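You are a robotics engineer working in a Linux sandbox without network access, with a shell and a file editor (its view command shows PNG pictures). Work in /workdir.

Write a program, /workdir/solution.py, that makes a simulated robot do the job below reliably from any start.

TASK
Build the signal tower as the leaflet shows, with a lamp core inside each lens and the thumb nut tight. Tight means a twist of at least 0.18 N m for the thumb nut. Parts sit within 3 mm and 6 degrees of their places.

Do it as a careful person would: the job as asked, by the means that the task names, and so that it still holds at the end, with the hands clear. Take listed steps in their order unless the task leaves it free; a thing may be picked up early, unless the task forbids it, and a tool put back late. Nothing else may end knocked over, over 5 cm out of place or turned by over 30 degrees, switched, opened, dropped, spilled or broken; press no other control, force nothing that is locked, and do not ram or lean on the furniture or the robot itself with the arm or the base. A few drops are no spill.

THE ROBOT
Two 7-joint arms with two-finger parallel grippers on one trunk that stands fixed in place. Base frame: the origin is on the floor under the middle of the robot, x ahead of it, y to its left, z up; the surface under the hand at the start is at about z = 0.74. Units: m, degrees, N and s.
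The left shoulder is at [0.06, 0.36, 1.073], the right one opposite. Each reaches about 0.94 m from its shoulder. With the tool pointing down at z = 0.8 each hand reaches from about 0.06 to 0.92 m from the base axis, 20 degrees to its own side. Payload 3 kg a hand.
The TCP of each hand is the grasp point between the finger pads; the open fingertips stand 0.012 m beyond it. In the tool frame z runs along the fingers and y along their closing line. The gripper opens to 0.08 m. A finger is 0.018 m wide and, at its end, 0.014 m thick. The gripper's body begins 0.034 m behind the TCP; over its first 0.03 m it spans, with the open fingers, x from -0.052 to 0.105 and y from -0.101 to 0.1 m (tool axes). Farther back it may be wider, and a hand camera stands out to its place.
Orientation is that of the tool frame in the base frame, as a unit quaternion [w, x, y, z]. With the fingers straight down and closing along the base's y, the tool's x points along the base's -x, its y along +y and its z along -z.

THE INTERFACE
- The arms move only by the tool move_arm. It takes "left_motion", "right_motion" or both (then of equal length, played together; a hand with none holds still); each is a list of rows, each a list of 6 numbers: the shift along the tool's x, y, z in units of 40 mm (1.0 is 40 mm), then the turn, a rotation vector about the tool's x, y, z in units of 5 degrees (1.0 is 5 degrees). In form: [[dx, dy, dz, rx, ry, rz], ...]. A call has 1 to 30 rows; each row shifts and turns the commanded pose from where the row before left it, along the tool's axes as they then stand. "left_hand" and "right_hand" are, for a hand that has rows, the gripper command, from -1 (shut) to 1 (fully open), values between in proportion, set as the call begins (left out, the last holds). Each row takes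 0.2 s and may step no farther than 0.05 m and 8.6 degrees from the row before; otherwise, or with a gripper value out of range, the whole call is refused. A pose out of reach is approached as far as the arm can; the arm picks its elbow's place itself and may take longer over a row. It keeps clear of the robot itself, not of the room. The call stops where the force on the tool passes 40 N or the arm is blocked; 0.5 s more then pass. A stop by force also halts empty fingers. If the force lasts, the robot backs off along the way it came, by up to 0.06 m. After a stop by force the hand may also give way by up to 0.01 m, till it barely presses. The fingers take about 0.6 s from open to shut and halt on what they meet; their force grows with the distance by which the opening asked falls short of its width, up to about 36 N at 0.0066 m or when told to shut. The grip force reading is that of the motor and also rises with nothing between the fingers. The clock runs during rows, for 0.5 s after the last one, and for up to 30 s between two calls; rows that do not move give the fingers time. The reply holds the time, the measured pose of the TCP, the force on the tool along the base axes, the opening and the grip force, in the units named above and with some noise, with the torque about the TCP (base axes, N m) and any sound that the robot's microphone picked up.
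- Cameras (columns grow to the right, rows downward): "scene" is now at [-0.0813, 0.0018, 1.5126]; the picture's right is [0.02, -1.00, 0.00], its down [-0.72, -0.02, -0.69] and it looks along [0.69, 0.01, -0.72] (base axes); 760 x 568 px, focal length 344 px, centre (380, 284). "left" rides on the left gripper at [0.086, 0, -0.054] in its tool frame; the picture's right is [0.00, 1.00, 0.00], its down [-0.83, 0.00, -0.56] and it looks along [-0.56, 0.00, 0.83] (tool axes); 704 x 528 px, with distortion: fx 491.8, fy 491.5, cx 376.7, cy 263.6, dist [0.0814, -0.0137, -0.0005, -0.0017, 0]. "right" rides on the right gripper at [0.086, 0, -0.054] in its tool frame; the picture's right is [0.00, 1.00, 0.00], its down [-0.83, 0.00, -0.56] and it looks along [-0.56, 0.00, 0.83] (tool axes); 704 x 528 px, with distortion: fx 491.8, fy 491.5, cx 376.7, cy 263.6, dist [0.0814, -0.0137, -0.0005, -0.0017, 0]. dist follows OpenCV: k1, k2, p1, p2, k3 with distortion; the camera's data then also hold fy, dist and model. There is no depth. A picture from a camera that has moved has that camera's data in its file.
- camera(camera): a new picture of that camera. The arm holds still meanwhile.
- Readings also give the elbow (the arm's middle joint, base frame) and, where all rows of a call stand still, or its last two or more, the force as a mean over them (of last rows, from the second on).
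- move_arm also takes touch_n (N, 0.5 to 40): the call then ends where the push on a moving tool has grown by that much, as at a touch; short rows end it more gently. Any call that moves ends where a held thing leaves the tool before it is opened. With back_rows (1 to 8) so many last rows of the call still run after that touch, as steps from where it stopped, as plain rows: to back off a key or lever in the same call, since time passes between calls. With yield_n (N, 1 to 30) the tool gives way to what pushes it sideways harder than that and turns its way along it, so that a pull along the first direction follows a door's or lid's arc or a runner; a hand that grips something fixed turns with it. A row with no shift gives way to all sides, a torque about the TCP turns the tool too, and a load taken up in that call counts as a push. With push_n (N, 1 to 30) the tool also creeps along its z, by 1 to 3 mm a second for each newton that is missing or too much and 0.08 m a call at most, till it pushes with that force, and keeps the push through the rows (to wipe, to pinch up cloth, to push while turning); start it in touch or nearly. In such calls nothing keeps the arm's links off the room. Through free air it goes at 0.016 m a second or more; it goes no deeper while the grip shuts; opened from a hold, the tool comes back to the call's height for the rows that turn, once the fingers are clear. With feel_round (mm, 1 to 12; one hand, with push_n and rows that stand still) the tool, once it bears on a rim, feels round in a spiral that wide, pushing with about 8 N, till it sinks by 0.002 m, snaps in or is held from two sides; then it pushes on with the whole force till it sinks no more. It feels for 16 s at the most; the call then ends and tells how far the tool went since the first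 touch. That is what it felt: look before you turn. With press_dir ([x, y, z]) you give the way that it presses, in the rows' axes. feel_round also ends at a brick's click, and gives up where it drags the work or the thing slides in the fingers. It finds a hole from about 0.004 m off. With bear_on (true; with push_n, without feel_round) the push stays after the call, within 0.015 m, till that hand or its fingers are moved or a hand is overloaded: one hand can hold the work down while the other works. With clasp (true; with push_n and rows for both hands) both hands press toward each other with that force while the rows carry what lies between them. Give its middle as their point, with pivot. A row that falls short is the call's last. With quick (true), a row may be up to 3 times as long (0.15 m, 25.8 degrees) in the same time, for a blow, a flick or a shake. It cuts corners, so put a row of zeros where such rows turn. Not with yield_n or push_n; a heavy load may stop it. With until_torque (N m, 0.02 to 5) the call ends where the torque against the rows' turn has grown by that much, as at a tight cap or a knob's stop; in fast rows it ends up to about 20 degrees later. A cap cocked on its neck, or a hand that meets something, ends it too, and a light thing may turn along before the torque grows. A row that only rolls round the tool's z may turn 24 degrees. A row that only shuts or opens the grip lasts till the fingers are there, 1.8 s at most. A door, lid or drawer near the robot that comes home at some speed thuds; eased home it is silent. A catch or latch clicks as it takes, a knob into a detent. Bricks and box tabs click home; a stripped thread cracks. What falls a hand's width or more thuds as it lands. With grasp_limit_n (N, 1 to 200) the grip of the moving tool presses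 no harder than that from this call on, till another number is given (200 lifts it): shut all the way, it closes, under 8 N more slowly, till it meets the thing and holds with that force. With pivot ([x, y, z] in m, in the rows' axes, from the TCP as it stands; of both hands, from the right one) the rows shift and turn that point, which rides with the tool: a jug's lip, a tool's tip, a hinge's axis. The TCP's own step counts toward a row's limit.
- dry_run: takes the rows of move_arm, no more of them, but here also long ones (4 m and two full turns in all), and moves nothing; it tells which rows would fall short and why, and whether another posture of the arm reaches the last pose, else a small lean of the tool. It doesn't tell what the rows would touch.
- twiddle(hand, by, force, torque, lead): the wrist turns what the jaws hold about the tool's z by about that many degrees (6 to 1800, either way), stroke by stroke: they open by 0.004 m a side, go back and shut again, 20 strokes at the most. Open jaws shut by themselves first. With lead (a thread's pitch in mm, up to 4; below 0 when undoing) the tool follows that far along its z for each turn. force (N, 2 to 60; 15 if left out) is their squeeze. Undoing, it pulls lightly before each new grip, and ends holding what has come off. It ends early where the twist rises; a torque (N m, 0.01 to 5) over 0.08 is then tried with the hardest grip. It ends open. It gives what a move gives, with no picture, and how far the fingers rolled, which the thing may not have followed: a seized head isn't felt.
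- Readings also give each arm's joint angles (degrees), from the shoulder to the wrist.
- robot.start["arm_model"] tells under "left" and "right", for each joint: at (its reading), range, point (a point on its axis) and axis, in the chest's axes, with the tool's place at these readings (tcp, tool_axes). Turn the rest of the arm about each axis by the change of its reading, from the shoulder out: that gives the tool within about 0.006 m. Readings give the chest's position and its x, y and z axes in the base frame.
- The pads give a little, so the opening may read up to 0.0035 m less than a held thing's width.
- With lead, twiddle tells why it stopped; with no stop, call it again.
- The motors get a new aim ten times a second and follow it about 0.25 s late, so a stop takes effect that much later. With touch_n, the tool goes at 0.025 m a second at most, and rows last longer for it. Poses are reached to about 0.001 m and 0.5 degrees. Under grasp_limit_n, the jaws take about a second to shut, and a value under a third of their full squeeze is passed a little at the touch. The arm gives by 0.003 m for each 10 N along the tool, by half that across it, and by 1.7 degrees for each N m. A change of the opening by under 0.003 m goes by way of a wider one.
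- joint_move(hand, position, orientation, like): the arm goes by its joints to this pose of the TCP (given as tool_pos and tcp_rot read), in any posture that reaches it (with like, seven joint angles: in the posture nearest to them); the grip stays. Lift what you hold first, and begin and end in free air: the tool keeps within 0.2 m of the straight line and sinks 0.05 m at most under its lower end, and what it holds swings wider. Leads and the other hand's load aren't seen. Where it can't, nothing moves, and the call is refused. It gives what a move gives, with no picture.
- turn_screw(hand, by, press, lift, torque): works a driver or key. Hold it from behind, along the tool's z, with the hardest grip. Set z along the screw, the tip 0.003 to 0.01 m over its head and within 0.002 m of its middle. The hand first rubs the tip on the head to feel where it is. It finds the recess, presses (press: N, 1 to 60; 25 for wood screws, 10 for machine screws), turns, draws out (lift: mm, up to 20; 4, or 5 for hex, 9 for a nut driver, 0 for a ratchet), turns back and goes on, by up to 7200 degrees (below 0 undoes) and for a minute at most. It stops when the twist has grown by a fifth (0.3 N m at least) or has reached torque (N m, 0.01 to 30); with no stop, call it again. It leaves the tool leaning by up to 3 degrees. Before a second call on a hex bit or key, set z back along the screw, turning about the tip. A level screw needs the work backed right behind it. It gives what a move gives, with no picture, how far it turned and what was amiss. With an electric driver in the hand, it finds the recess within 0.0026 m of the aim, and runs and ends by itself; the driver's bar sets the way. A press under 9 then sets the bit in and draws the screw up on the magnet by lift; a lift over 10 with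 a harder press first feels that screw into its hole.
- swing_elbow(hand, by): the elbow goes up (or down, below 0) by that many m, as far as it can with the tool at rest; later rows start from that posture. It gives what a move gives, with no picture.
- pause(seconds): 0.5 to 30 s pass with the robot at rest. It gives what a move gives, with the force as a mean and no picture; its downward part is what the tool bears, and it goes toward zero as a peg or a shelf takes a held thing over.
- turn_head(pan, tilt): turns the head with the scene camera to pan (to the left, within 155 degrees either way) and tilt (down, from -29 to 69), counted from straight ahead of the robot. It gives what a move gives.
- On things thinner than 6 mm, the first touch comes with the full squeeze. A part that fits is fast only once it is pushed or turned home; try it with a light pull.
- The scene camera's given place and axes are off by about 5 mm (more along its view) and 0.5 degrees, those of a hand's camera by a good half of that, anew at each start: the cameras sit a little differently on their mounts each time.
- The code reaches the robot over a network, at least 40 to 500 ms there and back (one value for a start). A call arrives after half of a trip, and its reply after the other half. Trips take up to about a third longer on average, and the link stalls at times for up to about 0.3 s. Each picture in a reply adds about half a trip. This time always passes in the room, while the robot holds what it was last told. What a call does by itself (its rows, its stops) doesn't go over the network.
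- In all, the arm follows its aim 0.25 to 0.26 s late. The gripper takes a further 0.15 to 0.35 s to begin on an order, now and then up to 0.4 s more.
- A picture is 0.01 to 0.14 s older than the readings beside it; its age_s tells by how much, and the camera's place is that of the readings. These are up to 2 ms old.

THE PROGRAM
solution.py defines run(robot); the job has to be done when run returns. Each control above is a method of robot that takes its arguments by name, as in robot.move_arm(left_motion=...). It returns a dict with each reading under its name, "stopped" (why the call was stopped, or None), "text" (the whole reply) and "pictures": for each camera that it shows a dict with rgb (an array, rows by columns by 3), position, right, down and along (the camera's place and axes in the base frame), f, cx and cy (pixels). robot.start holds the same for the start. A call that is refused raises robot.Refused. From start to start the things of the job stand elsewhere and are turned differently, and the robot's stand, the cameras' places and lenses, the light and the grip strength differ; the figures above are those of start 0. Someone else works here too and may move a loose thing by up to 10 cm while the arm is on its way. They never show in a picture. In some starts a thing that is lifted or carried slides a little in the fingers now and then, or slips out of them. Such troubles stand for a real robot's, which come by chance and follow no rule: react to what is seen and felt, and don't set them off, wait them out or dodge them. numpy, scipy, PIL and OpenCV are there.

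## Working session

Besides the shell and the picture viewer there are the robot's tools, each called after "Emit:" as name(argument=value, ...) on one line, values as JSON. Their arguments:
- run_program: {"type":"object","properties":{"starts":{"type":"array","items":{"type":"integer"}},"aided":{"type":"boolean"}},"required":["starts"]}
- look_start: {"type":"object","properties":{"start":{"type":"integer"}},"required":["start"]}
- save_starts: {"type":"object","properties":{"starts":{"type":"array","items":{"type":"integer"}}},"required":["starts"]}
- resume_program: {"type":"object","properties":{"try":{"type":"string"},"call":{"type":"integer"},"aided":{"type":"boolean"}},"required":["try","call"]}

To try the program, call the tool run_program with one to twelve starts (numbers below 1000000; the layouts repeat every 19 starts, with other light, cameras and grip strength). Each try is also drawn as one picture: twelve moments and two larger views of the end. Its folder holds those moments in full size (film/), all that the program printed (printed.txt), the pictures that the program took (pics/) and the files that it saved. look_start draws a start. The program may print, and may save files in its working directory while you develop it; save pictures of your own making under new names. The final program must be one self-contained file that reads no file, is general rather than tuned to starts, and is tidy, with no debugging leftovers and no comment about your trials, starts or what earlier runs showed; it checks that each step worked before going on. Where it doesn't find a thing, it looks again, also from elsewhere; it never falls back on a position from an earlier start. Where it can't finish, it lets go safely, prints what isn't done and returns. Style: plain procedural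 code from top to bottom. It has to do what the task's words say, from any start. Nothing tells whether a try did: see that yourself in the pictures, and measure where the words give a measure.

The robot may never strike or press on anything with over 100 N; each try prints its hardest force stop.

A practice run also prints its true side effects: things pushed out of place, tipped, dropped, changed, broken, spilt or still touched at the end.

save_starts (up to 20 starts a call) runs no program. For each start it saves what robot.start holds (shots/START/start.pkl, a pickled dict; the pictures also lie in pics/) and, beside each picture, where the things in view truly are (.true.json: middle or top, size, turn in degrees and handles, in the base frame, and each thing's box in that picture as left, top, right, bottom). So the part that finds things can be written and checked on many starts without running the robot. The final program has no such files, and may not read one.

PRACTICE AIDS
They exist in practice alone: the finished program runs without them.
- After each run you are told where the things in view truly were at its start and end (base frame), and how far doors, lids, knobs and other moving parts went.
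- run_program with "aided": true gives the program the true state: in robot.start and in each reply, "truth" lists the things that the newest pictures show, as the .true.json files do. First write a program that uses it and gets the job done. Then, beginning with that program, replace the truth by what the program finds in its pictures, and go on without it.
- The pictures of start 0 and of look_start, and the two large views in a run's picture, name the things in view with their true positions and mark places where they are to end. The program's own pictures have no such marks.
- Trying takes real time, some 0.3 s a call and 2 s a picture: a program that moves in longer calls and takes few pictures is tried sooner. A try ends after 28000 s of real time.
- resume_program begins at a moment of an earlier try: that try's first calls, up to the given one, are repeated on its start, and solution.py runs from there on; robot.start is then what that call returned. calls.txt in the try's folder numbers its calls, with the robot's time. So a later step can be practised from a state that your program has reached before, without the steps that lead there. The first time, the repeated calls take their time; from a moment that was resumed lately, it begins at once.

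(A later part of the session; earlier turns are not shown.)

```bash
cd /workdir; sed -n 860,1300p solution.py
```

```text
    cloud = obstacles({**job, "leaflet": job["leaflet"] + job["leaflet home"]}, but=part)
    for spot in free_spots(job, cloud) if grip else []:
        moved = {**part, "place": spot}
        others = [other for other in job["loose"] if other is not part]
        end = best_grip(job, grip["hand"], name, spot, grip["lean"], cloud, EASY, [(0.0, grip["roll"] / 2)])
        onward = end and plan_direct(at_its_turn({**job, "loose": others}, moved, name), moved, name)
        if onward and onward["cost"] < EASY:
            return {**grip, "goal heading": end["heading"], "spot": spot}
    return None


def leaflet_push(job, shift):
    """The hand, and its first and last pose, to slide the leaflet to its left by shift; None if no hand can."""
    (place, axes), side, height = job["leaflet"][0], -np.sign(shift), 0.16
    touch = place + axes @ [height / LEAFLET_SLOPE - 0.005, side * (LEAFLET[1] / 2 + 0.0135), height]
    poses = [(touch + along * axes[:, 1], axes @ tool_axes(180, -30)) for along in (0.018 * side, shift)]
    cloud = obstacles({**job, "leaflet": []})
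    room = min(hand_clearance(cloud, *pose, 0.0) for pose in poses)
    for hand in HANDS[::int(side)]:
        if room > 0.01 and all(stance(job, hand, cloud, *pose)[0] < EASY for pose in poses):
            return hand, *poses
    return None


def plan_clearing(job, part, name, limit):
    """A plan to slide the leaflet away from a part that it hems in, or None."""
    for (place, axes), (home, _) in zip(job["leaflet"], job["leaflet home"]):
        along = (part["place"] - home) @ axes[:, 1]
        shift = -0.1 * np.sign(along) - (place - home) @ axes[:, 1]
        slid = {**job, "leaflet": [(place + shift * axes[:, 1], axes)]}
        blocked = under_leaflet(slid, job["surroundings"], -0.012).any() or any(
            under_leaflet(slid, other["place"], size_of(other["name"])[0] / 2 + 0.004) for other in job["loose"])
        useful = abs(along) > 0.12 and abs(shift) > 0.02
        if useful and not blocked and leaflet_push(job, shift) and leaflet_push(slid, -shift):
            grip = any_grip(slid, part, name, limit - 120)
            return grip and {**grip, "cost": grip["cost"] + 120, "slide": shift}
    return None


def cost_of(plan):
    return plan["cost"] if plan else np.inf


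def plan_part(job, part, name):
    """The best of the direct way, a detour and making room first, or None."""
    plan = plan_direct(job, part, name)
    if cost_of(plan) > EASY:
        plan = plan_detour(job, part, name, cost_of(plan) - 50) or plan
    if cost_of(plan) > EASY:
        plan = plan_clearing(job, part, name, cost_of(plan)) or plan
    return plan


def plan_ahead(job):
    """A plan for a part that is easier to get at now than it will be at its turn, or None."""
    for part in job["loose"]:
        name = part["name"]
        if not part["known"] or part["tilt"] or part.get("handy") or last_step(name) <= job["step"]:
            continue
        later = cost_of(plan_part(at_its_turn(job, part, name), part, name))
        part["handy"] = later < EASY
        if not part["handy"]:
            plan = plan_part(job, part, name) if name == STEPS[job["step"]][0] else plan_detour(job, part, name)
            if cost_of(plan) < later - 50:
                return plan
    return None


def candidates(job, name):
    """The upright loose parts that are most likely of this kind, and those that may be."""
    parts = [part for part in job["loose"]
             if part["scores"].get(name, 0) > max(part["scores"].values()) - 0.25 and not part["tilt"]]
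    sure = [part["name"] == name and part["known"] for part in parts]
    return [[part for part, flag in zip(parts, sure) if flag == wanted] for wanted in (True, False)]


def plan_for(job, parts, name):
    """The best plan to bring one of these parts nearer to the rod, or None."""
    direct = min((plan_direct(job, part, name) for part in parts), key=cost_of, default=None)
    if cost_of(direct) < EASY:
        return direct
    return min((plan_part(job, part, name) for part in parts), key=cost_of, default=None)


def pose_cost(job, hand, cloud, pose, opening):
    room = hand_clearance(around(cloud, pose[0], 0.22), *pose, opening) if in_reach(job, hand, *pose) else 0.0
    if room < 0.004 or has_failed(job, hand, *pose):
        return np.inf
    return crowding(room) + stance(job, hand, cloud, *pose)[0] + crossing_cost(job, hand, pose[0])


def fallen_grip(job, part, righting):
    """The best grip on a fallen part, or None. For righting it, the camera has to be toward its top."""
    name, cloud, best = part["name"], obstacles(job, but=part), None
    stride = 20 if part["tilt"] == 180 else 90 if not righting else 360 if name in ONE_WAY_UP else 180
    leans = (RIGHTING_LEAN,) if righting else (0, 15, -15, 30, -30, 45)
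    for hand, angle, lean in product(HANDS, range(0, 360, stride), leans):
        heading, by_ends = part["heading"] + angle, part["tilt"] == 90 and angle % 180 == 90
        place, axes = grip_pose(name, part["place"], heading, lean)
        if part["tilt"] == 90:
            place = part["place"] + turn("z", heading) @ [0.008 * righting, 0, size_of(name)[0] / 2 + 0.0065]
        cost = pose_cost(job, hand, cloud, (place, axes), opening_for(name)) + 30 * by_ends
        if cost < cost_of(best):
            best = {"cost": cost, "hand": hand, "name": name, "pose": (place, axes), "heading": heading, "lean": lean,
                    "aside": 0.0, "roll": 0, "part": part, "angle": angle, "by ends": by_ends}
    return best


def plan_righting(job):
    """A plan to turn a fallen part toward upright, or else to move it to where that can be done, or None."""
    for part, righting in product([part for part in job["loose"] if part["tilt"]], (True, False)):
        name, grip, cloud = part["name"], fallen_grip(job, part, righting), obstacles(job, but=part)
        for spot, heading in product(free_spots(job, cloud) if grip else [], range(0, 360, 30)):
            lean, moved = grip["lean"], {**part, "place": spot, "heading": heading - grip["angle"]}
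            if righting:
                lean = 78 if name in DISCS else 50
                moved.update(tilt=0 if name in DISCS else part["tilt"] - 90, heading=heading)
            release = spot + UP * lowest_grip(name, lean), tool_axes(heading, lean)
            after = {**job, "loose": [moved if other is part else other for other in job["loose"]]}
            if pose_cost(job, grip["hand"], cloud, release, 0.08) < 80 and (
                    not moved["tilt"] or cost_of(fallen_grip(after, moved, True)) < 120):
                return {**grip, "release": release}
    return None


def plan_unblocking(job, name):
    """A plan to move away a neighbour that keeps the hands from a part of this kind, or None."""
    for part in [part for part in known_parts(job) if part["name"] == name]:
        near = [other for other in known_parts(job) if other is not part and not other["tilt"]
                and np.linalg.norm(other["place"] - part["place"]) < 0.14]
        near.sort(key=lambda other: np.linalg.norm(other["place"] - part["place"]))
        for gone in [[other] for other in near] + [near] * (len(near) > 1):
            freed = {**job, "loose": [other for other in job["loose"] if all(other is not one for one in gone)]}
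            if fallen_grip(freed, part, False) if part["tilt"] else plan_part(freed, part, name):
                plan = next(filter(None, (plan_detour(job, other, other["name"]) for other in gone)), None)
                if plan:
                    return plan
    return None


# ---------------------------------------------------------------- the survey

def overview(job, attempt):
    """Pictures from high over the table by both hands, from other places at each attempt."""
    middle = 0.1 if job["tower"] is None else job["tower"][1]
    shift = (0.0, 0.07, -0.07)[attempt % 3]
    if job["tower"] is not None:
        clear_hands(job)
    views = []
    for x, lean in (0.47 - abs(shift) / 2, 0), (0.62, 15):
        for hand, side in zip(HANDS, (1, -1)):
            place = np.array([x, 0.75 * middle + side * (0.23 + shift * (shift > 0)) + shift, job["table"] + 0.37])
            travel(job, hand, place, tool_axes(180, lean), opening=0.08, alone=False)
            views.append((hand, look(job, hand)))
    return views


def cluster(sightings, radius):
    """Groups (name, score, place) by place; each group is (place, list of scores by name)."""
    groups = []
    for name, score, place in sorted(sightings, key=lambda item: -item[1]):
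        near = [group for group in groups if np.linalg.norm(group[0][:2] - place[:2]) < radius]
        if not near:
            groups.append((place, {}))
        (near or groups[-1:])[0][1].setdefault(name, []).append(score)
    return groups


def find_base(job, views):
    sightings = [("base", score, place) for view in views
                 for score, place in detect(view, "base", job["table"], (0.4, -0.5), (0.95, 0.6)) if score > 0.7]
    if not sightings:
        raise Trouble("the base was not found")
    place = max(cluster(sightings, 0.02), key=lambda group: sum(group[1]["base"]))[0]
    job["tower"] = np.append(place[:2], job["table"])


def match_tower(view, foot, reach, rod=True, hiding=()):
    """Pairs the base's flange and the rod with edges, except where a body (circles, pose) hides them."""
    pose = upright(foot)
    found = [match(view, pose, *outline_points(view, SHAPES["base"]["outline"], pose, 96), reach, "black")]
    if rod:
        found += [match(view, pose, *outline_points(view, circles, pose, 48), reach) for circles in (ROD, THREAD)]
    for pairs in found:
        for body in hiding:
            pairs["weight"] = pairs["weight"] * ~covered(view, project(view, foot + pairs["points"]), *body)
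    return found


def fit_mount(views, foot):
    """The camera's true seat on the hand and the rod's foot, from views of the bare base."""
    spread = np.array([4, 4, 4, 7, 7, 7, 10, 10, 1.5, 300]) * MM
    values = np.zeros(len(spread))
    for reach, rod in (14, False), (6, False), (2, False), (9, True), (5, True), (3, True), (2, True), (1.5, True):
        change = values * spread
        found = [match_tower(remount(view, change[:6]), foot + change[6:9], reach, rod) for view in views]

        def errors_at(x):
            trial, errors = x * spread, []
            for view, features in zip(views, found):
                view, pose = remount(view, trial[:6]), upright(foot + trial[6:9])
                errors += [misfit(view, pose, pairs) + trial[9] * (pairs is features[0]) for pairs in features]
            return np.concatenate(errors)
        weights = np.concatenate([pairs["weight"] for features in found for pairs in features])
        values = solve(errors_at, weights, values, max(0.5, reach / 4))
    quality = np.average(np.abs(errors_at(values)) < 1.0, weights=weights)
    return (values * spread)[:6], foot + (values * spread)[6:9], quality


def calibration_poses(job, hand):
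    """Three poses over the rod that differ as much as the arm's reach allows."""
    place, poses = job["tower"] + UP * (ROD_TOP + 0.025), []
    facing, any_lean = bearing(job, hand, place), (0, 15, 30, 45)
    for leans, turns in (any_lean, (150, 120, 90, 60, 30)), ((30, 45), (70, 50, 30)), (any_lean, (-90, -60, -30)):
        options = [tool_axes(facing + (angle if hand == "left" else -angle), lean) for lean in leans for angle in turns]
        poses += [(place, axes) for axes in options if stance(job, hand, np.zeros((0, 3)), place, axes)[0] < 40][:1]
    return poses


def calibrate(job, hand, views):
    """Measures where the hand's camera sits and where this hand finds the rod."""
    views = [view for view in views if in_picture(view, project(view, job["tower"]), 40)]
    for pose in calibration_poses(job, hand):
        travel(job, hand, *pose, opening=0.08)
        views.append(look(job, hand))
    mount, foot, quality = fit_mount(views, job["tower"])
    if quality < 0.6:
        raise Trouble("the rod could not be measured")
    job["mount"][hand], job["foot"][hand] = mount, foot
    job["tower"] = np.mean(list(job["foot"].values()), axis=0)
    job["table"] = job["tower"][2]


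def side_views(job, hand, target, levels):
    """Two slanting views of a point from directions well apart, from the first of the levels that allows them."""
    cloud, tower, poses = obstacles(job), job["tower"] + np.outer(np.linspace(0, job["stack"], 9), UP), []
    for level in levels:
        options = []
        for heading in range(0, 360, 20):
            camera = target + (level + 0.05 - target[2]) * (0.8 * turn("z", heading)[:, 0] + UP)
            pose = camera - tool_axes(heading, 0) @ CAMERA_AT, tool_axes(heading, 0)
            if hand_clearance(cloud, *pose, 0.08) > 0.02:
                hidden = bar_distance(tower, camera, target, 0.04).min() < 0
                options.append((stance(job, hand, cloud, *pose)[0] + 150 * hidden, heading, pose))
        options = sorted((option for option in options if option[0] < np.inf), key=lambda option: option[:2])
        apart = [option for option in options if np.cos(np.radians(option[1] - options[0][1])) < 0.3]
        poses = [pose for _, _, pose in options[:1] + (apart or options[1:])[:1]] or poses
        if apart:
            break
    if not poses:
        raise Trouble("the %s hand can't get a close look" % hand)
    views = []
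    for pose in poses:
        travel(job, hand, *pose, opening=0.08)
        views.append(look(job, hand))
    return views


def examine(job, place, names):
    """Has a close look at what lies near a place; notes it and returns True if it is a part of these kinds."""
    levels = job["table"] + np.array([0.09, 0.16, ROD_TOP + 0.05])
    views, found = side_views(job, nearer_hand(job, place), place + 0.012 * UP, levels), []
    others = known_parts(job)
    for name in names:
        middles = patches(views, name, job["table"], place[:2] - 0.11, place[:2] + 0.11)
        middles = [middle for middle in middles if not parts_at(others, middle)]
        starts = [place] + sorted(middles, key=lambda middle: np.linalg.norm(middle - place))[:1]
        found += [fit_resting(views, name, start) for start in starts]
    part = max(found, key=lambda part: part["scores"][part["name"]])
    if part["scores"][part["name"]] < 0.55 or parts_at(others, part["place"]):
        return False
    job["loose"] = [other for other in job["loose"] if not parts_at([other], part["place"])] + [part]
    return True


def parts_at(parts, place):
    return [part for part in parts if np.linalg.norm(part["place"] - place) < size_of(part["name"])[0] / 2 + 0.005]


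def known_parts(job):
    return [part for part in job["loose"] if part["known"]]


def missing_kinds(job):
    """The kinds of which fewer parts are known than are still needed."""
    needed, known = [name for name, _ in STEPS[job["step"]:]], [part["name"] for part in known_parts(job)]
    return sorted(name for name in set(needed) if known.count(name) < needed.count(name))


def find_missing(job, views):
    """Examines whatever may be a missing part: doubtful sightings first, then patches of its colour."""
    for name in missing_kinds(job):
        kinds, seen = DISCS if name in DISCS else [name], []
        places = [place for place in patches(views, name, job["table"], *work_area(job))
                  if np.linalg.norm(place - job["tower"]) > 0.045 and not under_leaflet(job, place, 0.0)]
        places.sort(key=lambda place: np.linalg.norm(place - job["tower"]))
        for place in [part["place"] for part in job["loose"] if part["name"] in kinds] + places:
            fresh = not parts_at(known_parts(job), place) and all(np.linalg.norm(place - at) > 0.025 for at in seen)
            if fresh and len(seen) < 3 and name in missing_kinds(job):
                seen.append(place)
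                examine(job, place, kinds)


def survey(job, views):
    take_stock(job, views, sorted(dict(STEPS[job["step"]:])))
    map_surroundings(job, views)
    listed = job["loose"]
    find_missing(job, views)
    if job["loose"] is not listed:
        map_surroundings(job, views)


def look_around(job, attempt=0):
    survey(job, [view for _, view in overview(job, attempt)])


def work_area(job):
    return job["tower"][:2] - [0.3, 0.6], job["tower"][:2] + [0.33, 0.6]


def take_stock(job, views, names):
    """Lists the upright loose parts of these kinds.

    At first all that are clearly recognised count as known, later only those that have stayed in their places."""
    tower = [(44, 0), (26, job["stack"] / MM)], upright(job["tower"])
    sightings = [(name, score, place) for view in views for name in names
                 for score, place in detect(view, name, job["table"], *work_area(job))
                 if not covered(view, project(view, place + UP * size_of(name)[1]), *tower)]
    first, before, job["loose"] = not len(job["surroundings"]), job["loose"], []
    for place, seen in cluster(sightings, 0.015):
        scores = {name: max(values) - 0.08 * (name == "top cover") for name, values in seen.items()}
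        name, place = max(scores, key=scores.get), np.append(place[:2], job["table"])
        same = [part for part in before if part["known"] and np.linalg.norm(part["place"] - place) < 0.008]
        if same:
            job["loose"].append({**same[0], "handy": False})
        elif scores[name] > 0.62 or (scores[name] > 0.5 and len(seen[name]) > 1 and name.endswith("lens")):
            job["loose"].append({**new_part(name, place), "scores": scores, "known": first and scores[name] > SURE})


def wide_areas(mask):
    _, labels, stats, _ = cv2.connectedComponentsWithStats(mask.astype(np.uint8))
    return cv2.erode(mask * (stats[labels, cv2.CC_STAT_AREA] > 6000), np.ones((5, 5)))


def seen_on(views, masks, points):
    """Which of the points any view shows on its mask."""
    return np.any([sample(mask, project(view, points)) > 0.9 for view, mask in zip(views, masks)], axis=0)


def unhidden(job, view):
    """A mask of the picture without the tower and the loose parts."""
    bodies = [body_points(job["tower"], *size) for size in tower_sizes(job)]
    bodies += [part_points(part) for part in job["loose"]]
    mask = np.ones(view["rgb"].shape[:2], np.float32)
    for points in bodies:
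        cv2.fillConvexPoly(mask, cv2.convexHull(project(view, points).astype(np.int32)), 0)
    return cv2.erode(mask, np.ones((21, 21)))


def find_leaflet(floor, table, white):
    """The leaflet's pose (middle of its lower edge, axes), from the white gap that it leaves in the table's top."""
    steps, found = np.arange(-60, 61) * CELL, []
    for angle in np.arange(-12, 12.1, 0.5):
        depth, side = np.tensordot(turn("z", -angle)[:2, :2], np.meshgrid(steps, steps, indexing="ij"), 1)
        beyond = np.abs(side) - LEAFLET[1] / 2 - 0.001
        front = -depth * np.exp(-(depth / 0.006) ** 2) * (beyond < 0)
        ends = beyond * np.exp(-(beyond / 0.006) ** 2) * (depth > 0) * (depth < 0.1)
        face = (depth > 0) * (depth < 0.1) * (beyond < 0)
        merit = (cv2.filter2D(table, -1, front / np.abs(front).sum() + ends / np.abs(ends).sum())
                 * np.minimum(1, 2 * cv2.filter2D(white, -1, face / face.sum())))
        found.append((merit.max(), floor[np.unravel_index(merit.argmax(), merit.shape)], turn("z", angle)))
    merit, place, axes = max(found, key=lambda item: item[0])
    return [(place, axes)] * int(merit > 0.55)


def under_leaflet(job, points, margin):
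    found = np.zeros(points.shape[:-1], bool)
    for place, axes in job["leaflet"]:
        local = np.abs((points - place) @ axes - [LEAFLET[0] / 2, 0, 0])
        found |= np.all(local[..., :2] < np.array(LEAFLET[:2]) / 2 + margin, axis=-1)
    return found


def map_surroundings(job, views):
    """Whatever else stands on the table: the room over each spot where no view shows a table's top."""
    low = job["tower"][:2] - [0.35, 0.7]
    floor = flat_grid(low, low + [0.72, 1.4], CELL, job["table"])
    blue = [wide_areas(view["masks"]["table"]) for view in views]
    bare = [np.maximum(mask, wide_areas(view["masks"]["amber"])) for view, mask in zip(views, blue)]
    table, white = seen_on(views, blue, floor), seen_on(views, [view["masks"]["white"] for view in views], floor)
    job["leaflet"] = find_leaflet(floor, table.astype(float), white.astype(float)) or job["leaflet"]
    job["leaflet home"] = job["leaflet home"] or job["leaflet"]
    job["loose"] = [part for part in job["loose"] if not under_leaflet(job, part["place"], 0.0)]

    front, back = np.percentile(floor[table][:, 0], [1, 99.9])
    shown = seen_on(views, [unhidden(job, view) for view in views], floor)
    taken = ~seen_on(views, bare, floor) & shown & (floor[..., 0] > front + 0.015)
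    wall = floor[..., 0] > back + CELL
    taken &= wall | ~under_leaflet(job, floor, 0.02)

    # Thin things lie flat. Bulky things are taken to be as high as the views allow, the more so the deeper they are.
    bulky = taken & (maximum_filter(distance_transform_edt(taken), 13) * CELL > 0.02)
    depth = floor[..., 0] - np.maximum.accumulate(np.where(taken, 0.0, floor[..., 0]), axis=0)
    limit = np.where(bulky, np.maximum(LEAFLET_SLOPE * depth, np.where(wall, 1.0, 0.115)), 0.016)
    levels = np.arange(0.008, 0.3, 0.008)
    solid = np.zeros(taken.shape + levels.shape, bool)
    for index, level in enumerate(levels):
        taken = solid[..., index] = taken & (level <= limit) & ~seen_on(views, bare, floor + UP * (level - 0.008))
    row, column, level = np.nonzero(solid & ~binary_erosion(solid, border_value=1))
    job["surroundings"] = (floor[row, column] + UP * levels[level][:, None])[(row + column + level) % 2 == 0]
    free = table | (~shown & (np.linalg.norm(floor - job["tower"], axis=-1) < 0.2))
    job["spots"] = floor[distance_transform_edt(free) * CELL > 0.05]


# ---------------------------------------------------------------- taking a part and putting it down

def height_of(job, hand):
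    return tool_pose(job, hand)[0][2]


def close_on(job, hand, name, place, roll=0, by_ends=False):
    """Grips the part between the fingers, and notes how it lies in the hand if it stands upright.

    Rolled fingers may or may not tip the part their way, so it is taken to be tipped by half as much."""
    gap = set_grip(job, hand, 0)
    if not -0.004 < gap - size_of(name)[int(by_ends)] < (0.007 if roll else 0.002):
        raise Trouble("the %s is not properly between the fingers" % name)
    at, axes = tool_pose(job, hand)
    pose = axes.T @ (place - at) * [1, 0, 1], tool_axes(0, lean_of(axes), roll / 2).T
    job["held"] = {"name": name, "hand": hand, "pose": pose, "gap": gap}


def last_look(job, hand, part, name):
    """How far a loose part is from where it was noted; None if it proves to be the other kind of disc."""
    view, start = look(job, hand), resting_pose(part)
    fits = {kind: fit_shape([view], SHAPES[kind], start, freedom_of(0.005, 0.0007), 0.007)
            for kind in (DISCS if name in DISCS and not part["tilt"] else [name])}
    kind = max(fits, key=lambda kind: fits[kind][1])
    (seen, _), score = fits[kind]
    if score < (0.45 if part["tilt"] else 0.6):
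        raise Trouble("the %s is no longer where it was" % name)
```

```bash
cd /workdir; sed -n 1300,1733p solution.py
```

```text
        raise Trouble("the %s is no longer where it was" % name)
    if kind != name:
        part.update(new_part(kind, part["place"], score))
        return None
    return (seen - start[0] + reading_offset(job, hand, view)) * [1, 1, 0]


def pick(job, plan):
    """Takes a last look at a loose part and grips it. Returns False if it is not of the kind planned for."""
    hand, part, name, (place, axes) = plan["hand"], plan["part"], plan["name"], plan["pose"]
    part["known"] = False
    job["failed"].append((hand, place, axes))
    travel(job, hand, place + 0.045 * UP, axes, opening_for(name, plan["aside"]), 0.045, gently=plan["cost"] > 150)
    shift = last_look(job, hand, part, name)
    if shift is not None:
        settle(job, hand, place + shift + 0.04 * UP, axes, 0.003, 1)
        if not follow(job, hand, [(place + shift + 0.002 * UP, axes)], touch_n=5) or "leant" in job["now"]["text"]:
            raise Trouble("the arm met something beside the %s" % name)
        settle(job, hand, place + shift, axes, 0.5 * MM if name == "thumb nut" else 1.2 * MM, 3)
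        close_on(job, hand, name, part["place"] + shift, plan["roll"], plan.get("by ends", False))
        job["loose"] = [other for other in job["loose"] if other is not part]
    job["failed"].pop()
    return shift is not None


def close_shape(name):
    """A part's shape in the hand or on the rod, where other pale things may adjoin it."""
    shape = SHAPES[name]
    return {**shape, "colour": None} if shape["colour"] in ("white", "grey") else shape


def measure_held(job, view):
    """Measures anew how the part lies in the hand, where it may have slid; returns whether that worked."""
    held, (at, axes) = job["held"], view["tool"]
    shape = {**close_shape(held["name"]), "bore": [(22.3, 0)] * held["name"].endswith("lens")}
    start = at + axes @ held["pose"][0], axes @ held["pose"][1]
    up, across = start[1][:, 2], axes[:, 1]
    ways = np.zeros((4, 6))
    ways[:3, :3] = np.cross(across, up), across, up
    ways[3] = np.concatenate([np.cross(across, start[0] - at), across])
    pose, score = fit_shape([view], shape, start, ways * np.array([[2], [1], [1], [25]]) * MM, 0.003)
    if score < 0.7:
        guesses = [shifted(start, np.array([ahead * MM, 0, rise * MM, np.radians(tilt)]) @ ways)
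                   for ahead, rise, tilt in [(0, 0, 0), (0, -4, 0), (0, -8, 0), (4, 0, 0), (-4, 0, 0), (4, -4, 0),
                                             (-4, -4, 0), (0, 0, 12), (0, 0, -12), (0, -4, 15), (0, -4, -15)]]
        slid = best_fit([view], shape, guesses, ways * np.array([[4], [1], [4], [150]]) * MM)
        if slid[1] > score + 0.12:
            pose, score = slid
    if score > 0.45:
        held["pose"] = axes.T @ (pose[0] - at), axes.T @ pose[1]
    return score > 0.45


def holding_pose(job, heading, place):
    """The tool's pose, at this heading, that holds the part upright with its underside at a place."""
    offset, held = job["held"]["pose"]
    axes = tool_axes(heading, lean_of(held.T), np.degrees(np.arctan2(-held[1, 2], -held[2, 2])))
    return place - axes @ offset, axes


def set_down(job, place, axes, above):
    """Lowers the held part from a height above a pose until it touches, and leaves it."""
    name, hand = job["held"]["name"], job["held"]["hand"]
    travel(job, hand, place + above * UP, axes, deeper=above)
    follow(job, hand, [(place, axes)], touch_n=3)
    set_grip(job, hand, opening_for(name))
    shift_by(job, hand, 0.045 * UP)


def put_down(job, heading, spot):
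    """Stands the held part on a free spot of the table."""
    name = job["held"]["name"]
    set_down(job, *holding_pose(job, heading, spot - 0.003 * UP), 0.033)
    job["loose"].append(new_part(name, spot))


def turn_over(job, plan):
    """Sets a fallen part down in its new attitude and looks how it has come to rest."""
    set_down(job, *plan["release"], 0.045)
    if not examine(job, np.append(plan["release"][0][:2], job["table"]), [plan["name"]]):
        raise Trouble("the %s has rolled away" % plan["name"])


def slide_leaflet(job, shift):
    """Pushes the leaflet along the table by its edge and looks where it has got to."""
    push = leaflet_push(job, shift)
    if push is None:
        raise Trouble("no hand can slide the leaflet")
    hand, first, last = push
    place, axes = job["leaflet"][0]
    clear_hands(job)
    travel(job, hand, *first, opening=0.0, gently=True)
    follow(job, hand, [last], touch_n=8)
    job["leaflet"] = [(place + shift * axes[:, 1], axes)]
    shift_by(job, hand, -0.015 * np.sign(shift) * axes[:, 1])
    look_around(job)


def leaflet_offset(job):
    """How far the leaflet has to slide to its left to be back in its place."""
    return sum((home - place) @ axes[:, 1] for (place, axes), (home, _) in zip(job["leaflet"], job["leaflet home"]))


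def restore_leaflet(job):
    for _ in range(3):
        if abs(leaflet_offset(job)) > 0.02:
            slide_leaflet(job, leaflet_offset(job))
    if abs(leaflet_offset(job)) > 0.02:
        raise Trouble("the leaflet is not back in its place")


def fetch(job, name):
    """Takes a part of this kind into a hand that can bring it to the rod; returns the heading to use there."""
    for _ in range(12):
        sure, doubtful = candidates(job, name)
        plan = (plan_righting(job) or plan_ahead(job) or plan_for(job, sure, name)
                or plan_unblocking(job, name) or plan_for(job, doubtful, name))
        if plan is None:
            break
        if "slide" in plan:
            slide_leaflet(job, plan["slide"])
        elif pick(job, plan):
            if "release" in plan:
                turn_over(job, plan)
            elif "spot" in plan:
                put_down(job, plan["goal heading"], plan["spot"])
            else:
                return plan["goal heading"]
    raise Trouble("no %s was found where a hand can take it" % name)


# ---------------------------------------------------------------- work at the rod

def sight_rod(job, hand, view, hiding=()):
    """The rod's foot as this view shows it."""
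    foot, stack = job["foot"][hand], ([(25.5, 36), (25.5, job["stack"] / MM)], upright(job["foot"][hand]))
    spread, values = np.array([0.5, 0.5, 0.3]) * MM, np.zeros(3)
    for reach in 4, 2:
        found = match_tower(view, foot + values * spread, reach, hiding=[stack, *hiding])
        values = solve(lambda x: np.concatenate([misfit(view, upright(foot + x * spread), pairs) for pairs in found]),
                       0.3 * np.concatenate([pairs["weight"] for pairs in found]), values, 0.6)
    return foot + values * spread


def line_up(job, heading, clear, deeper=0.0):
    """Holds the part over the rod and measures both; returns the rod's foot in the terms of the readings."""
    held = job["held"]
    hand = held["hand"]
    travel(job, hand, *holding_pose(job, heading, job["foot"][hand] + (ROD_TOP + clear) * UP), deeper=deeper)
    view = look(job, hand)
    if not measure_held(job, view):
        raise Trouble("the %s lies oddly in the hand" % held["name"])
    at, axes = view["tool"]
    body = SHAPES[held["name"]]["outline"], (at + axes @ held["pose"][0], axes @ held["pose"][1])
    hiding = [] if held["name"].endswith("lens") else [body]
    return sight_rod(job, hand, view, hiding) + reading_offset(job, hand, view)


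def underside(job):
    """The height of the held part's underside over the table."""
    at, axes = tool_pose(job, job["held"]["hand"])
    return (at + axes @ job["held"]["pose"][0])[2] - job["table"]


def thread_part(job, heading, seat):
    """Slips the held part over the rod, takes it down as far as the hand can go and lets it slide home."""
    name, hand = job["held"]["name"], job["held"]["hand"]
    for nudge in (0, 0), (0, 0), (1.3, 0), (-1.3, 0), (0, 1.3), (0, -1.3):
        foot = line_up(job, heading, 0.032) + turn("z", heading) @ np.append(nudge, 0) * MM
        place, axes = holding_pose(job, heading, foot + (ROD_TOP + 0.003) * UP)
        settle(job, hand, place, axes, 0.6 * MM, 4)
        lowest = max(foot[2] + ROD_TOP - 0.029, holding_pose(job, heading, foot + (seat - 0.002) * UP)[0][2])
        follow(job, hand, [(np.append(place[:2], lowest), axes)], touch_n=6)
        if underside(job) < ROD_TOP - (0.004 if name == "thumb nut" else 0.016):
            set_grip(job, hand, opening_for(name))
            return
    raise Trouble("the %s would not go over the rod" % name)


def seat_lens(job, heading, seat):
    """Lowers the held lens round the rod and its lamp core until it stands."""
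    name, hand = job["held"]["name"], job["held"]["hand"]
    foot = line_up(job, heading, 0.022, ROD_TOP + 0.022 - seat)
    back = -0.005 * turn("z", heading)[:, 0]
    settle(job, hand, *holding_pose(job, heading, foot + back + (ROD_TOP + 0.005) * UP), 0.0015, 2)
    if not follow(job, hand, [holding_pose(job, heading, foot + back + (seat + 0.008) * UP)], touch_n=5):
        raise Trouble("the %s met something on its way down" % name)
    view = look(job, hand)
    measure_held(job, view)
    foot = sight_rod(job, hand, view) + reading_offset(job, hand, view)
    settle(job, hand, *holding_pose(job, heading, foot + (seat + 0.006) * UP), 0.6 * MM)
    follow(job, hand, [holding_pose(job, heading, foot + (seat - 0.004) * UP)], touch_n=3)
    set_grip(job, hand, opening_for(name))
    shift_by(job, hand, 1.6 * back)


def fit_on_rod(views, name, home):
    """The pose of a part that was put on the rod, looked for at its home first, and the fit's score."""
    lens, shape = name.endswith("lens"), close_shape(name)
    freedom = freedom_of(0.003, 0.001, 2) if lens else freedom_of(0.0005, 0.003, 2)
    best = fit_shape(views, shape, upright(home), freedom, 0.003)
    if best[1] > 0.7:
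        return best
    if lens:
        freedom, shifts = freedom_of(0.004, 0.002, 6), np.concatenate([circle(4, 1, 6), circle(9, 1, 12)])
        starts = [shifted(upright(home), np.append(shift, np.cross(UP, shift) * tilt))
                  for shift, tilt in product(shifts, (10, 30))]
    else:
        starts = [upright(home + rise * UP) for rise in np.arange(0.004, TABLE_Z + ROD_TOP - home[2] + 0.004, 0.004)]
    amiss = fit_shape(views, shape, best_fit(views, shape, starts, freedom)[0], freedom, 0.003)
    return amiss if amiss[1] > best[1] + 0.08 else best


def is_home(pose, score, home):
    tilt = np.degrees(np.arccos(min(1.0, pose[1][2, 2])))
    off = pose[0] - home
    return score > 0.55 and np.linalg.norm(off[:2]) < 0.002 and abs(off[2]) < 0.0025 and tilt < 4


def glance(job, hand, name, seat):
    """Whether the part that this hand has just let go is seen at its home."""
    shift_by(job, hand, UP * max(0.0, job["table"] + seat + size_of(name)[1] + 0.03 - height_of(job, hand)))
    view = look(job, hand)
    home = sight_rod(job, hand, view, [(SHAPES[name]["outline"], upright(job["foot"][hand] + seat * UP))]) + seat * UP
    return is_home(*fit_on_rod([view], name, home), home)


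def inspect(job, name, seat):
    """Looks at the tower from two sides; returns whether the part is on it and whether it is at its home."""
    hand = nearer_hand(job, job["tower"])
    home, (width, height) = job["foot"][hand] + seat * UP, size_of(name)
    views = side_views(job, hand, home + height * UP, [safe_level(job)])
    pose, score = fit_on_rod(views, name, home)
    shares = [colour_share(view, name, body_points(home, width, height)) for view in views]
    return score > 0.55 or (name.endswith("lens") and min(shares) > 0.2), is_home(pose, score, home)


def hand_for_tower(job, name, seat, lean):
    """The hand and the heading that best get at a part on the tower."""
    cloud = obstacles(job, tower=False)
    grip = min((best_grip(job, hand, name, job["tower"] + seat * UP, lean, cloud) for hand in HANDS), key=cost_of)
    if grip is None:
        raise Trouble("no hand can get at the %s" % name)
    return grip["hand"], grip["heading"]


def retake_lens(job, name, seat):
    """Grips a lens that lies amiss on the tower; returns the heading."""
    hand, heading = hand_for_tower(job, name, seat, LENS_LEAN)
    home, back = job["foot"][hand] + seat * UP, -0.005 * turn("z", heading)[:, 0]
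    travel(job, hand, *grip_pose(name, home + back + 0.035 * UP, heading, LENS_LEAN), 0.08, 0.035, gently=True)
    view = look(job, hand)
    place = fit_on_rod([view], name, home)[0][0] + reading_offset(job, hand, view)
    path = [grip_pose(name, place + shift, heading, LENS_LEAN) for shift in (back + 0.02 * UP, back, 0.0)]
    follow(job, hand, path, touch_n=5)
    close_on(job, hand, name, place)
    return heading


def face_nut(job, hand, seat):
    """Looks at the nut on the rod and centres the open fingers on it; returns how far it has yet to go down."""
    view, home = look(job, hand), job["foot"][hand] + seat * UP
    pose, score = fit_on_rod([view], "thumb nut", home)
    if score < 0.5:
        raise Trouble("the thumb nut is not on the rod")
    above = max(0.0, pose[0][2] - home[2])
    place = home + UP * (above + size_of("thumb nut")[1]) + reading_offset(job, hand, view)
    joints = np.array(job["now"][hand + "_joint angles"])
    _, axes, _, lines = forward(job, hand, joints)
    low, high = job["arm_model"][hand]["range"][6]
    unwind = max(0.0, 150 - (joints[6] - low if lines[6][2] > 0 else high - joints[6]))
    heading = np.degrees(np.arctan2(axes[1, 0], axes[0, 0]))
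    follow(job, hand, [(place, tool_axes(heading + unwind * share, 0)) for share in (0.5, 1)])
    settle(job, hand, place, tool_axes(heading + unwind, 0), 0.001, 2)
    return above


def roll_tool(job, hand, degrees, rows=1):
    """Turns the tool about its own axis by so much a row; returns the twist that it then bears."""
    reply = command(job, "move_arm", **{hand + "_motion": [[0, 0, 0, 0, 0, degrees / 5]] * rows})
    return reply[hand + "_torque"][2]


def wring_nut(job, hand):
    """Turns the nut on with the hardest grip; returns the greatest twist that it bore.

    Where small steps do not bring the twist to NUT_TORQUE, as with a weak grip, a brisk stroke follows:
    slipping fingers pass on more twist when they move fast."""
    set_grip(job, hand, 0, 200)
    twists, most = [roll_tool(job, hand, 3)], 0.0
    while len(twists) < 15 and most < NUT_TORQUE:
        twists.append(roll_tool(job, hand, 3))
        most = max(most, np.mean(twists[-2:]))
    if most < NUT_TORQUE:
        roll_tool(job, hand, 22, 3)
    set_grip(job, hand, opening_for("thumb nut"))
    return most


def tighten_nut(job, hand, seat):
    """Turns the nut that stands on the rod's end down until it is tight on the cover."""
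    above, stiff, firm = face_nut(job, hand, seat), False, 0
    for _ in range(14):
        if above > 0.0006 and not stiff:
            by = min(1800, 360 * above / MM)
            stiff = command(job, "twiddle", hand=hand, by=by, force=15, torque=TIGHT, lead=1)["stopped"]
            above = face_nut(job, hand, seat)
            continue
        twist = wring_nut(job, hand)
        above, stiff = face_nut(job, hand, seat), twist > 0.1
        firm += twist > TIGHT
        if twist > TIGHT and above > 0.0015:
            command(job, "twiddle", hand=hand, by=-360, force=40, lead=-1)
            above, stiff, firm = face_nut(job, hand, seat), False, 0
        elif twist > NUT_TORQUE or firm == 3:
            return
    if not firm:
        raise Trouble("the thumb nut did not get tight")


# ---------------------------------------------------------------- the job

def let_go(job):
    """Stands a held part on the table, opens the hands and lifts them."""
    if job["held"]:
        name, hand, cloud = job["held"]["name"], job["held"]["hand"], obstacles(job)
        lean = lean_of(job["held"]["pose"][1].T)
        for spot in free_spots(job, cloud):
            grip = best_grip(job, hand, name, spot, lean, cloud, EASY)
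            if grip:
                put_down(job, grip["heading"], spot)
                break
        else:
            shift_by(job, hand, UP * (job["table"] - height_of(job, hand)), touch_n=3)
    for hand in job["out"]:
        gripping = job["now"][hand + "_grasp_force"] > 4
        set_grip(job, hand, max(0.02, job["now"][hand + "_finger_gap"]) + 0.018 * gripping)
        shift_by(job, hand, UP * max(0.0, safe_level(job) - height_of(job, hand)))


def place_part(job, name, seat, heading):
    """Puts the held part on the tower; returns whether it is then seen at its home."""
    hand = job["held"]["hand"]
    job["begun"] = True
    if name.endswith("lens"):
        seat_lens(job, heading, seat)
    else:
        thread_part(job, heading, seat)
    if name == "thumb nut":
        tighten_nut(job, hand, seat)
    return glance(job, hand, name, seat)


def try_again(job, name, seat, attempt):
    """Finds out what has become of a part and goes on from there; returns whether it is then at its home."""
    let_go(job)
    on_tower, home = inspect(job, name, seat) if job["begun"] else (False, False)
    if on_tower and name == "thumb nut":
        hand, heading = hand_for_tower(job, name, seat, 0)
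        travel(job, hand, job["foot"][hand] + (ROD_TOP + 0.02) * UP, tool_axes(heading, 0), opening_for(name))
        tighten_nut(job, hand, seat)
        return glance(job, hand, name, seat)
    if on_tower and (home or not name.endswith("lens")):
        return home
    if on_tower:
        return place_part(job, name, seat, retake_lens(job, name, seat))
    look_around(job, attempt)
    return place_part(job, name, seat, fetch(job, name))


def add_part(job, name, seat):
    """Does one step of the leaflet, with further attempts where it fails."""
    job["begun"] = False
    for attempt in range(8):
        try:
            if try_again(job, name, seat, attempt - 1) if attempt else place_part(job, name, seat, fetch(job, name)):
                return
        except Exception as trouble:
            print("Step %d, %s: %s" % (job["step"] + 1, name, trouble))
    raise Trouble("the %s could not be put in place" % name)


def get_ready(job):
    """Finds the base, measures the cameras against it and surveys the table."""
    for attempt in range(3):
        try:
            views = overview(job, attempt)
            find_base(job, [view for _, view in views])
            for hand in HANDS:
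                calibrate(job, hand, [view for owner, view in views if owner == hand])
            survey(job, [remount(view, job["mount"][hand]) for hand, view in views])
            return
        except Exception as trouble:
            print("Getting ready:", trouble)
    raise Trouble("the base could not be measured")


def build(job):
    for name, seat in STEPS[job["step"]:]:
        add_part(job, name, seat)
        job["step"] += 1
        job["stack"] = stack_height(job["step"])
        if job["step"] < len(STEPS):
            attempt_to(job, restore_leaflet)


def attempt_to(job, action):
    """Does something, and reports it if that fails."""
    try:
        action(job)
    except Exception as trouble:
        print("Not done:", trouble)


def new_job(robot):
    return {"robot": robot, "now": robot.start, "arm_model": robot.start["arm_model"],
            "chest": np.array(robot.start["chest position"]), "mount": {hand: np.zeros(6) for hand in HANDS},
            "foot": {}, "table": TABLE_Z, "tower": None, "step": 0, "stack": stack_height(0), "loose": [],
            "surroundings": np.zeros((0, 3)), "leaflet": [], "leaflet home": [], "failed": [], "out": set(),
            "held": None}


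def finish(job):
    for action in build, let_go, restore_leaflet, clear_hands:
        attempt_to(job, action)


def run(robot):
    job = new_job(robot)
    attempt_to(job, get_ready)
    if job["loose"]:
        finish(job)
    left = [name for name, _ in STEPS[job["step"]:]]
    print("Still to be fitted: " + ", ".join(left) if left else "The signal tower is built and its nut is tight.")
```

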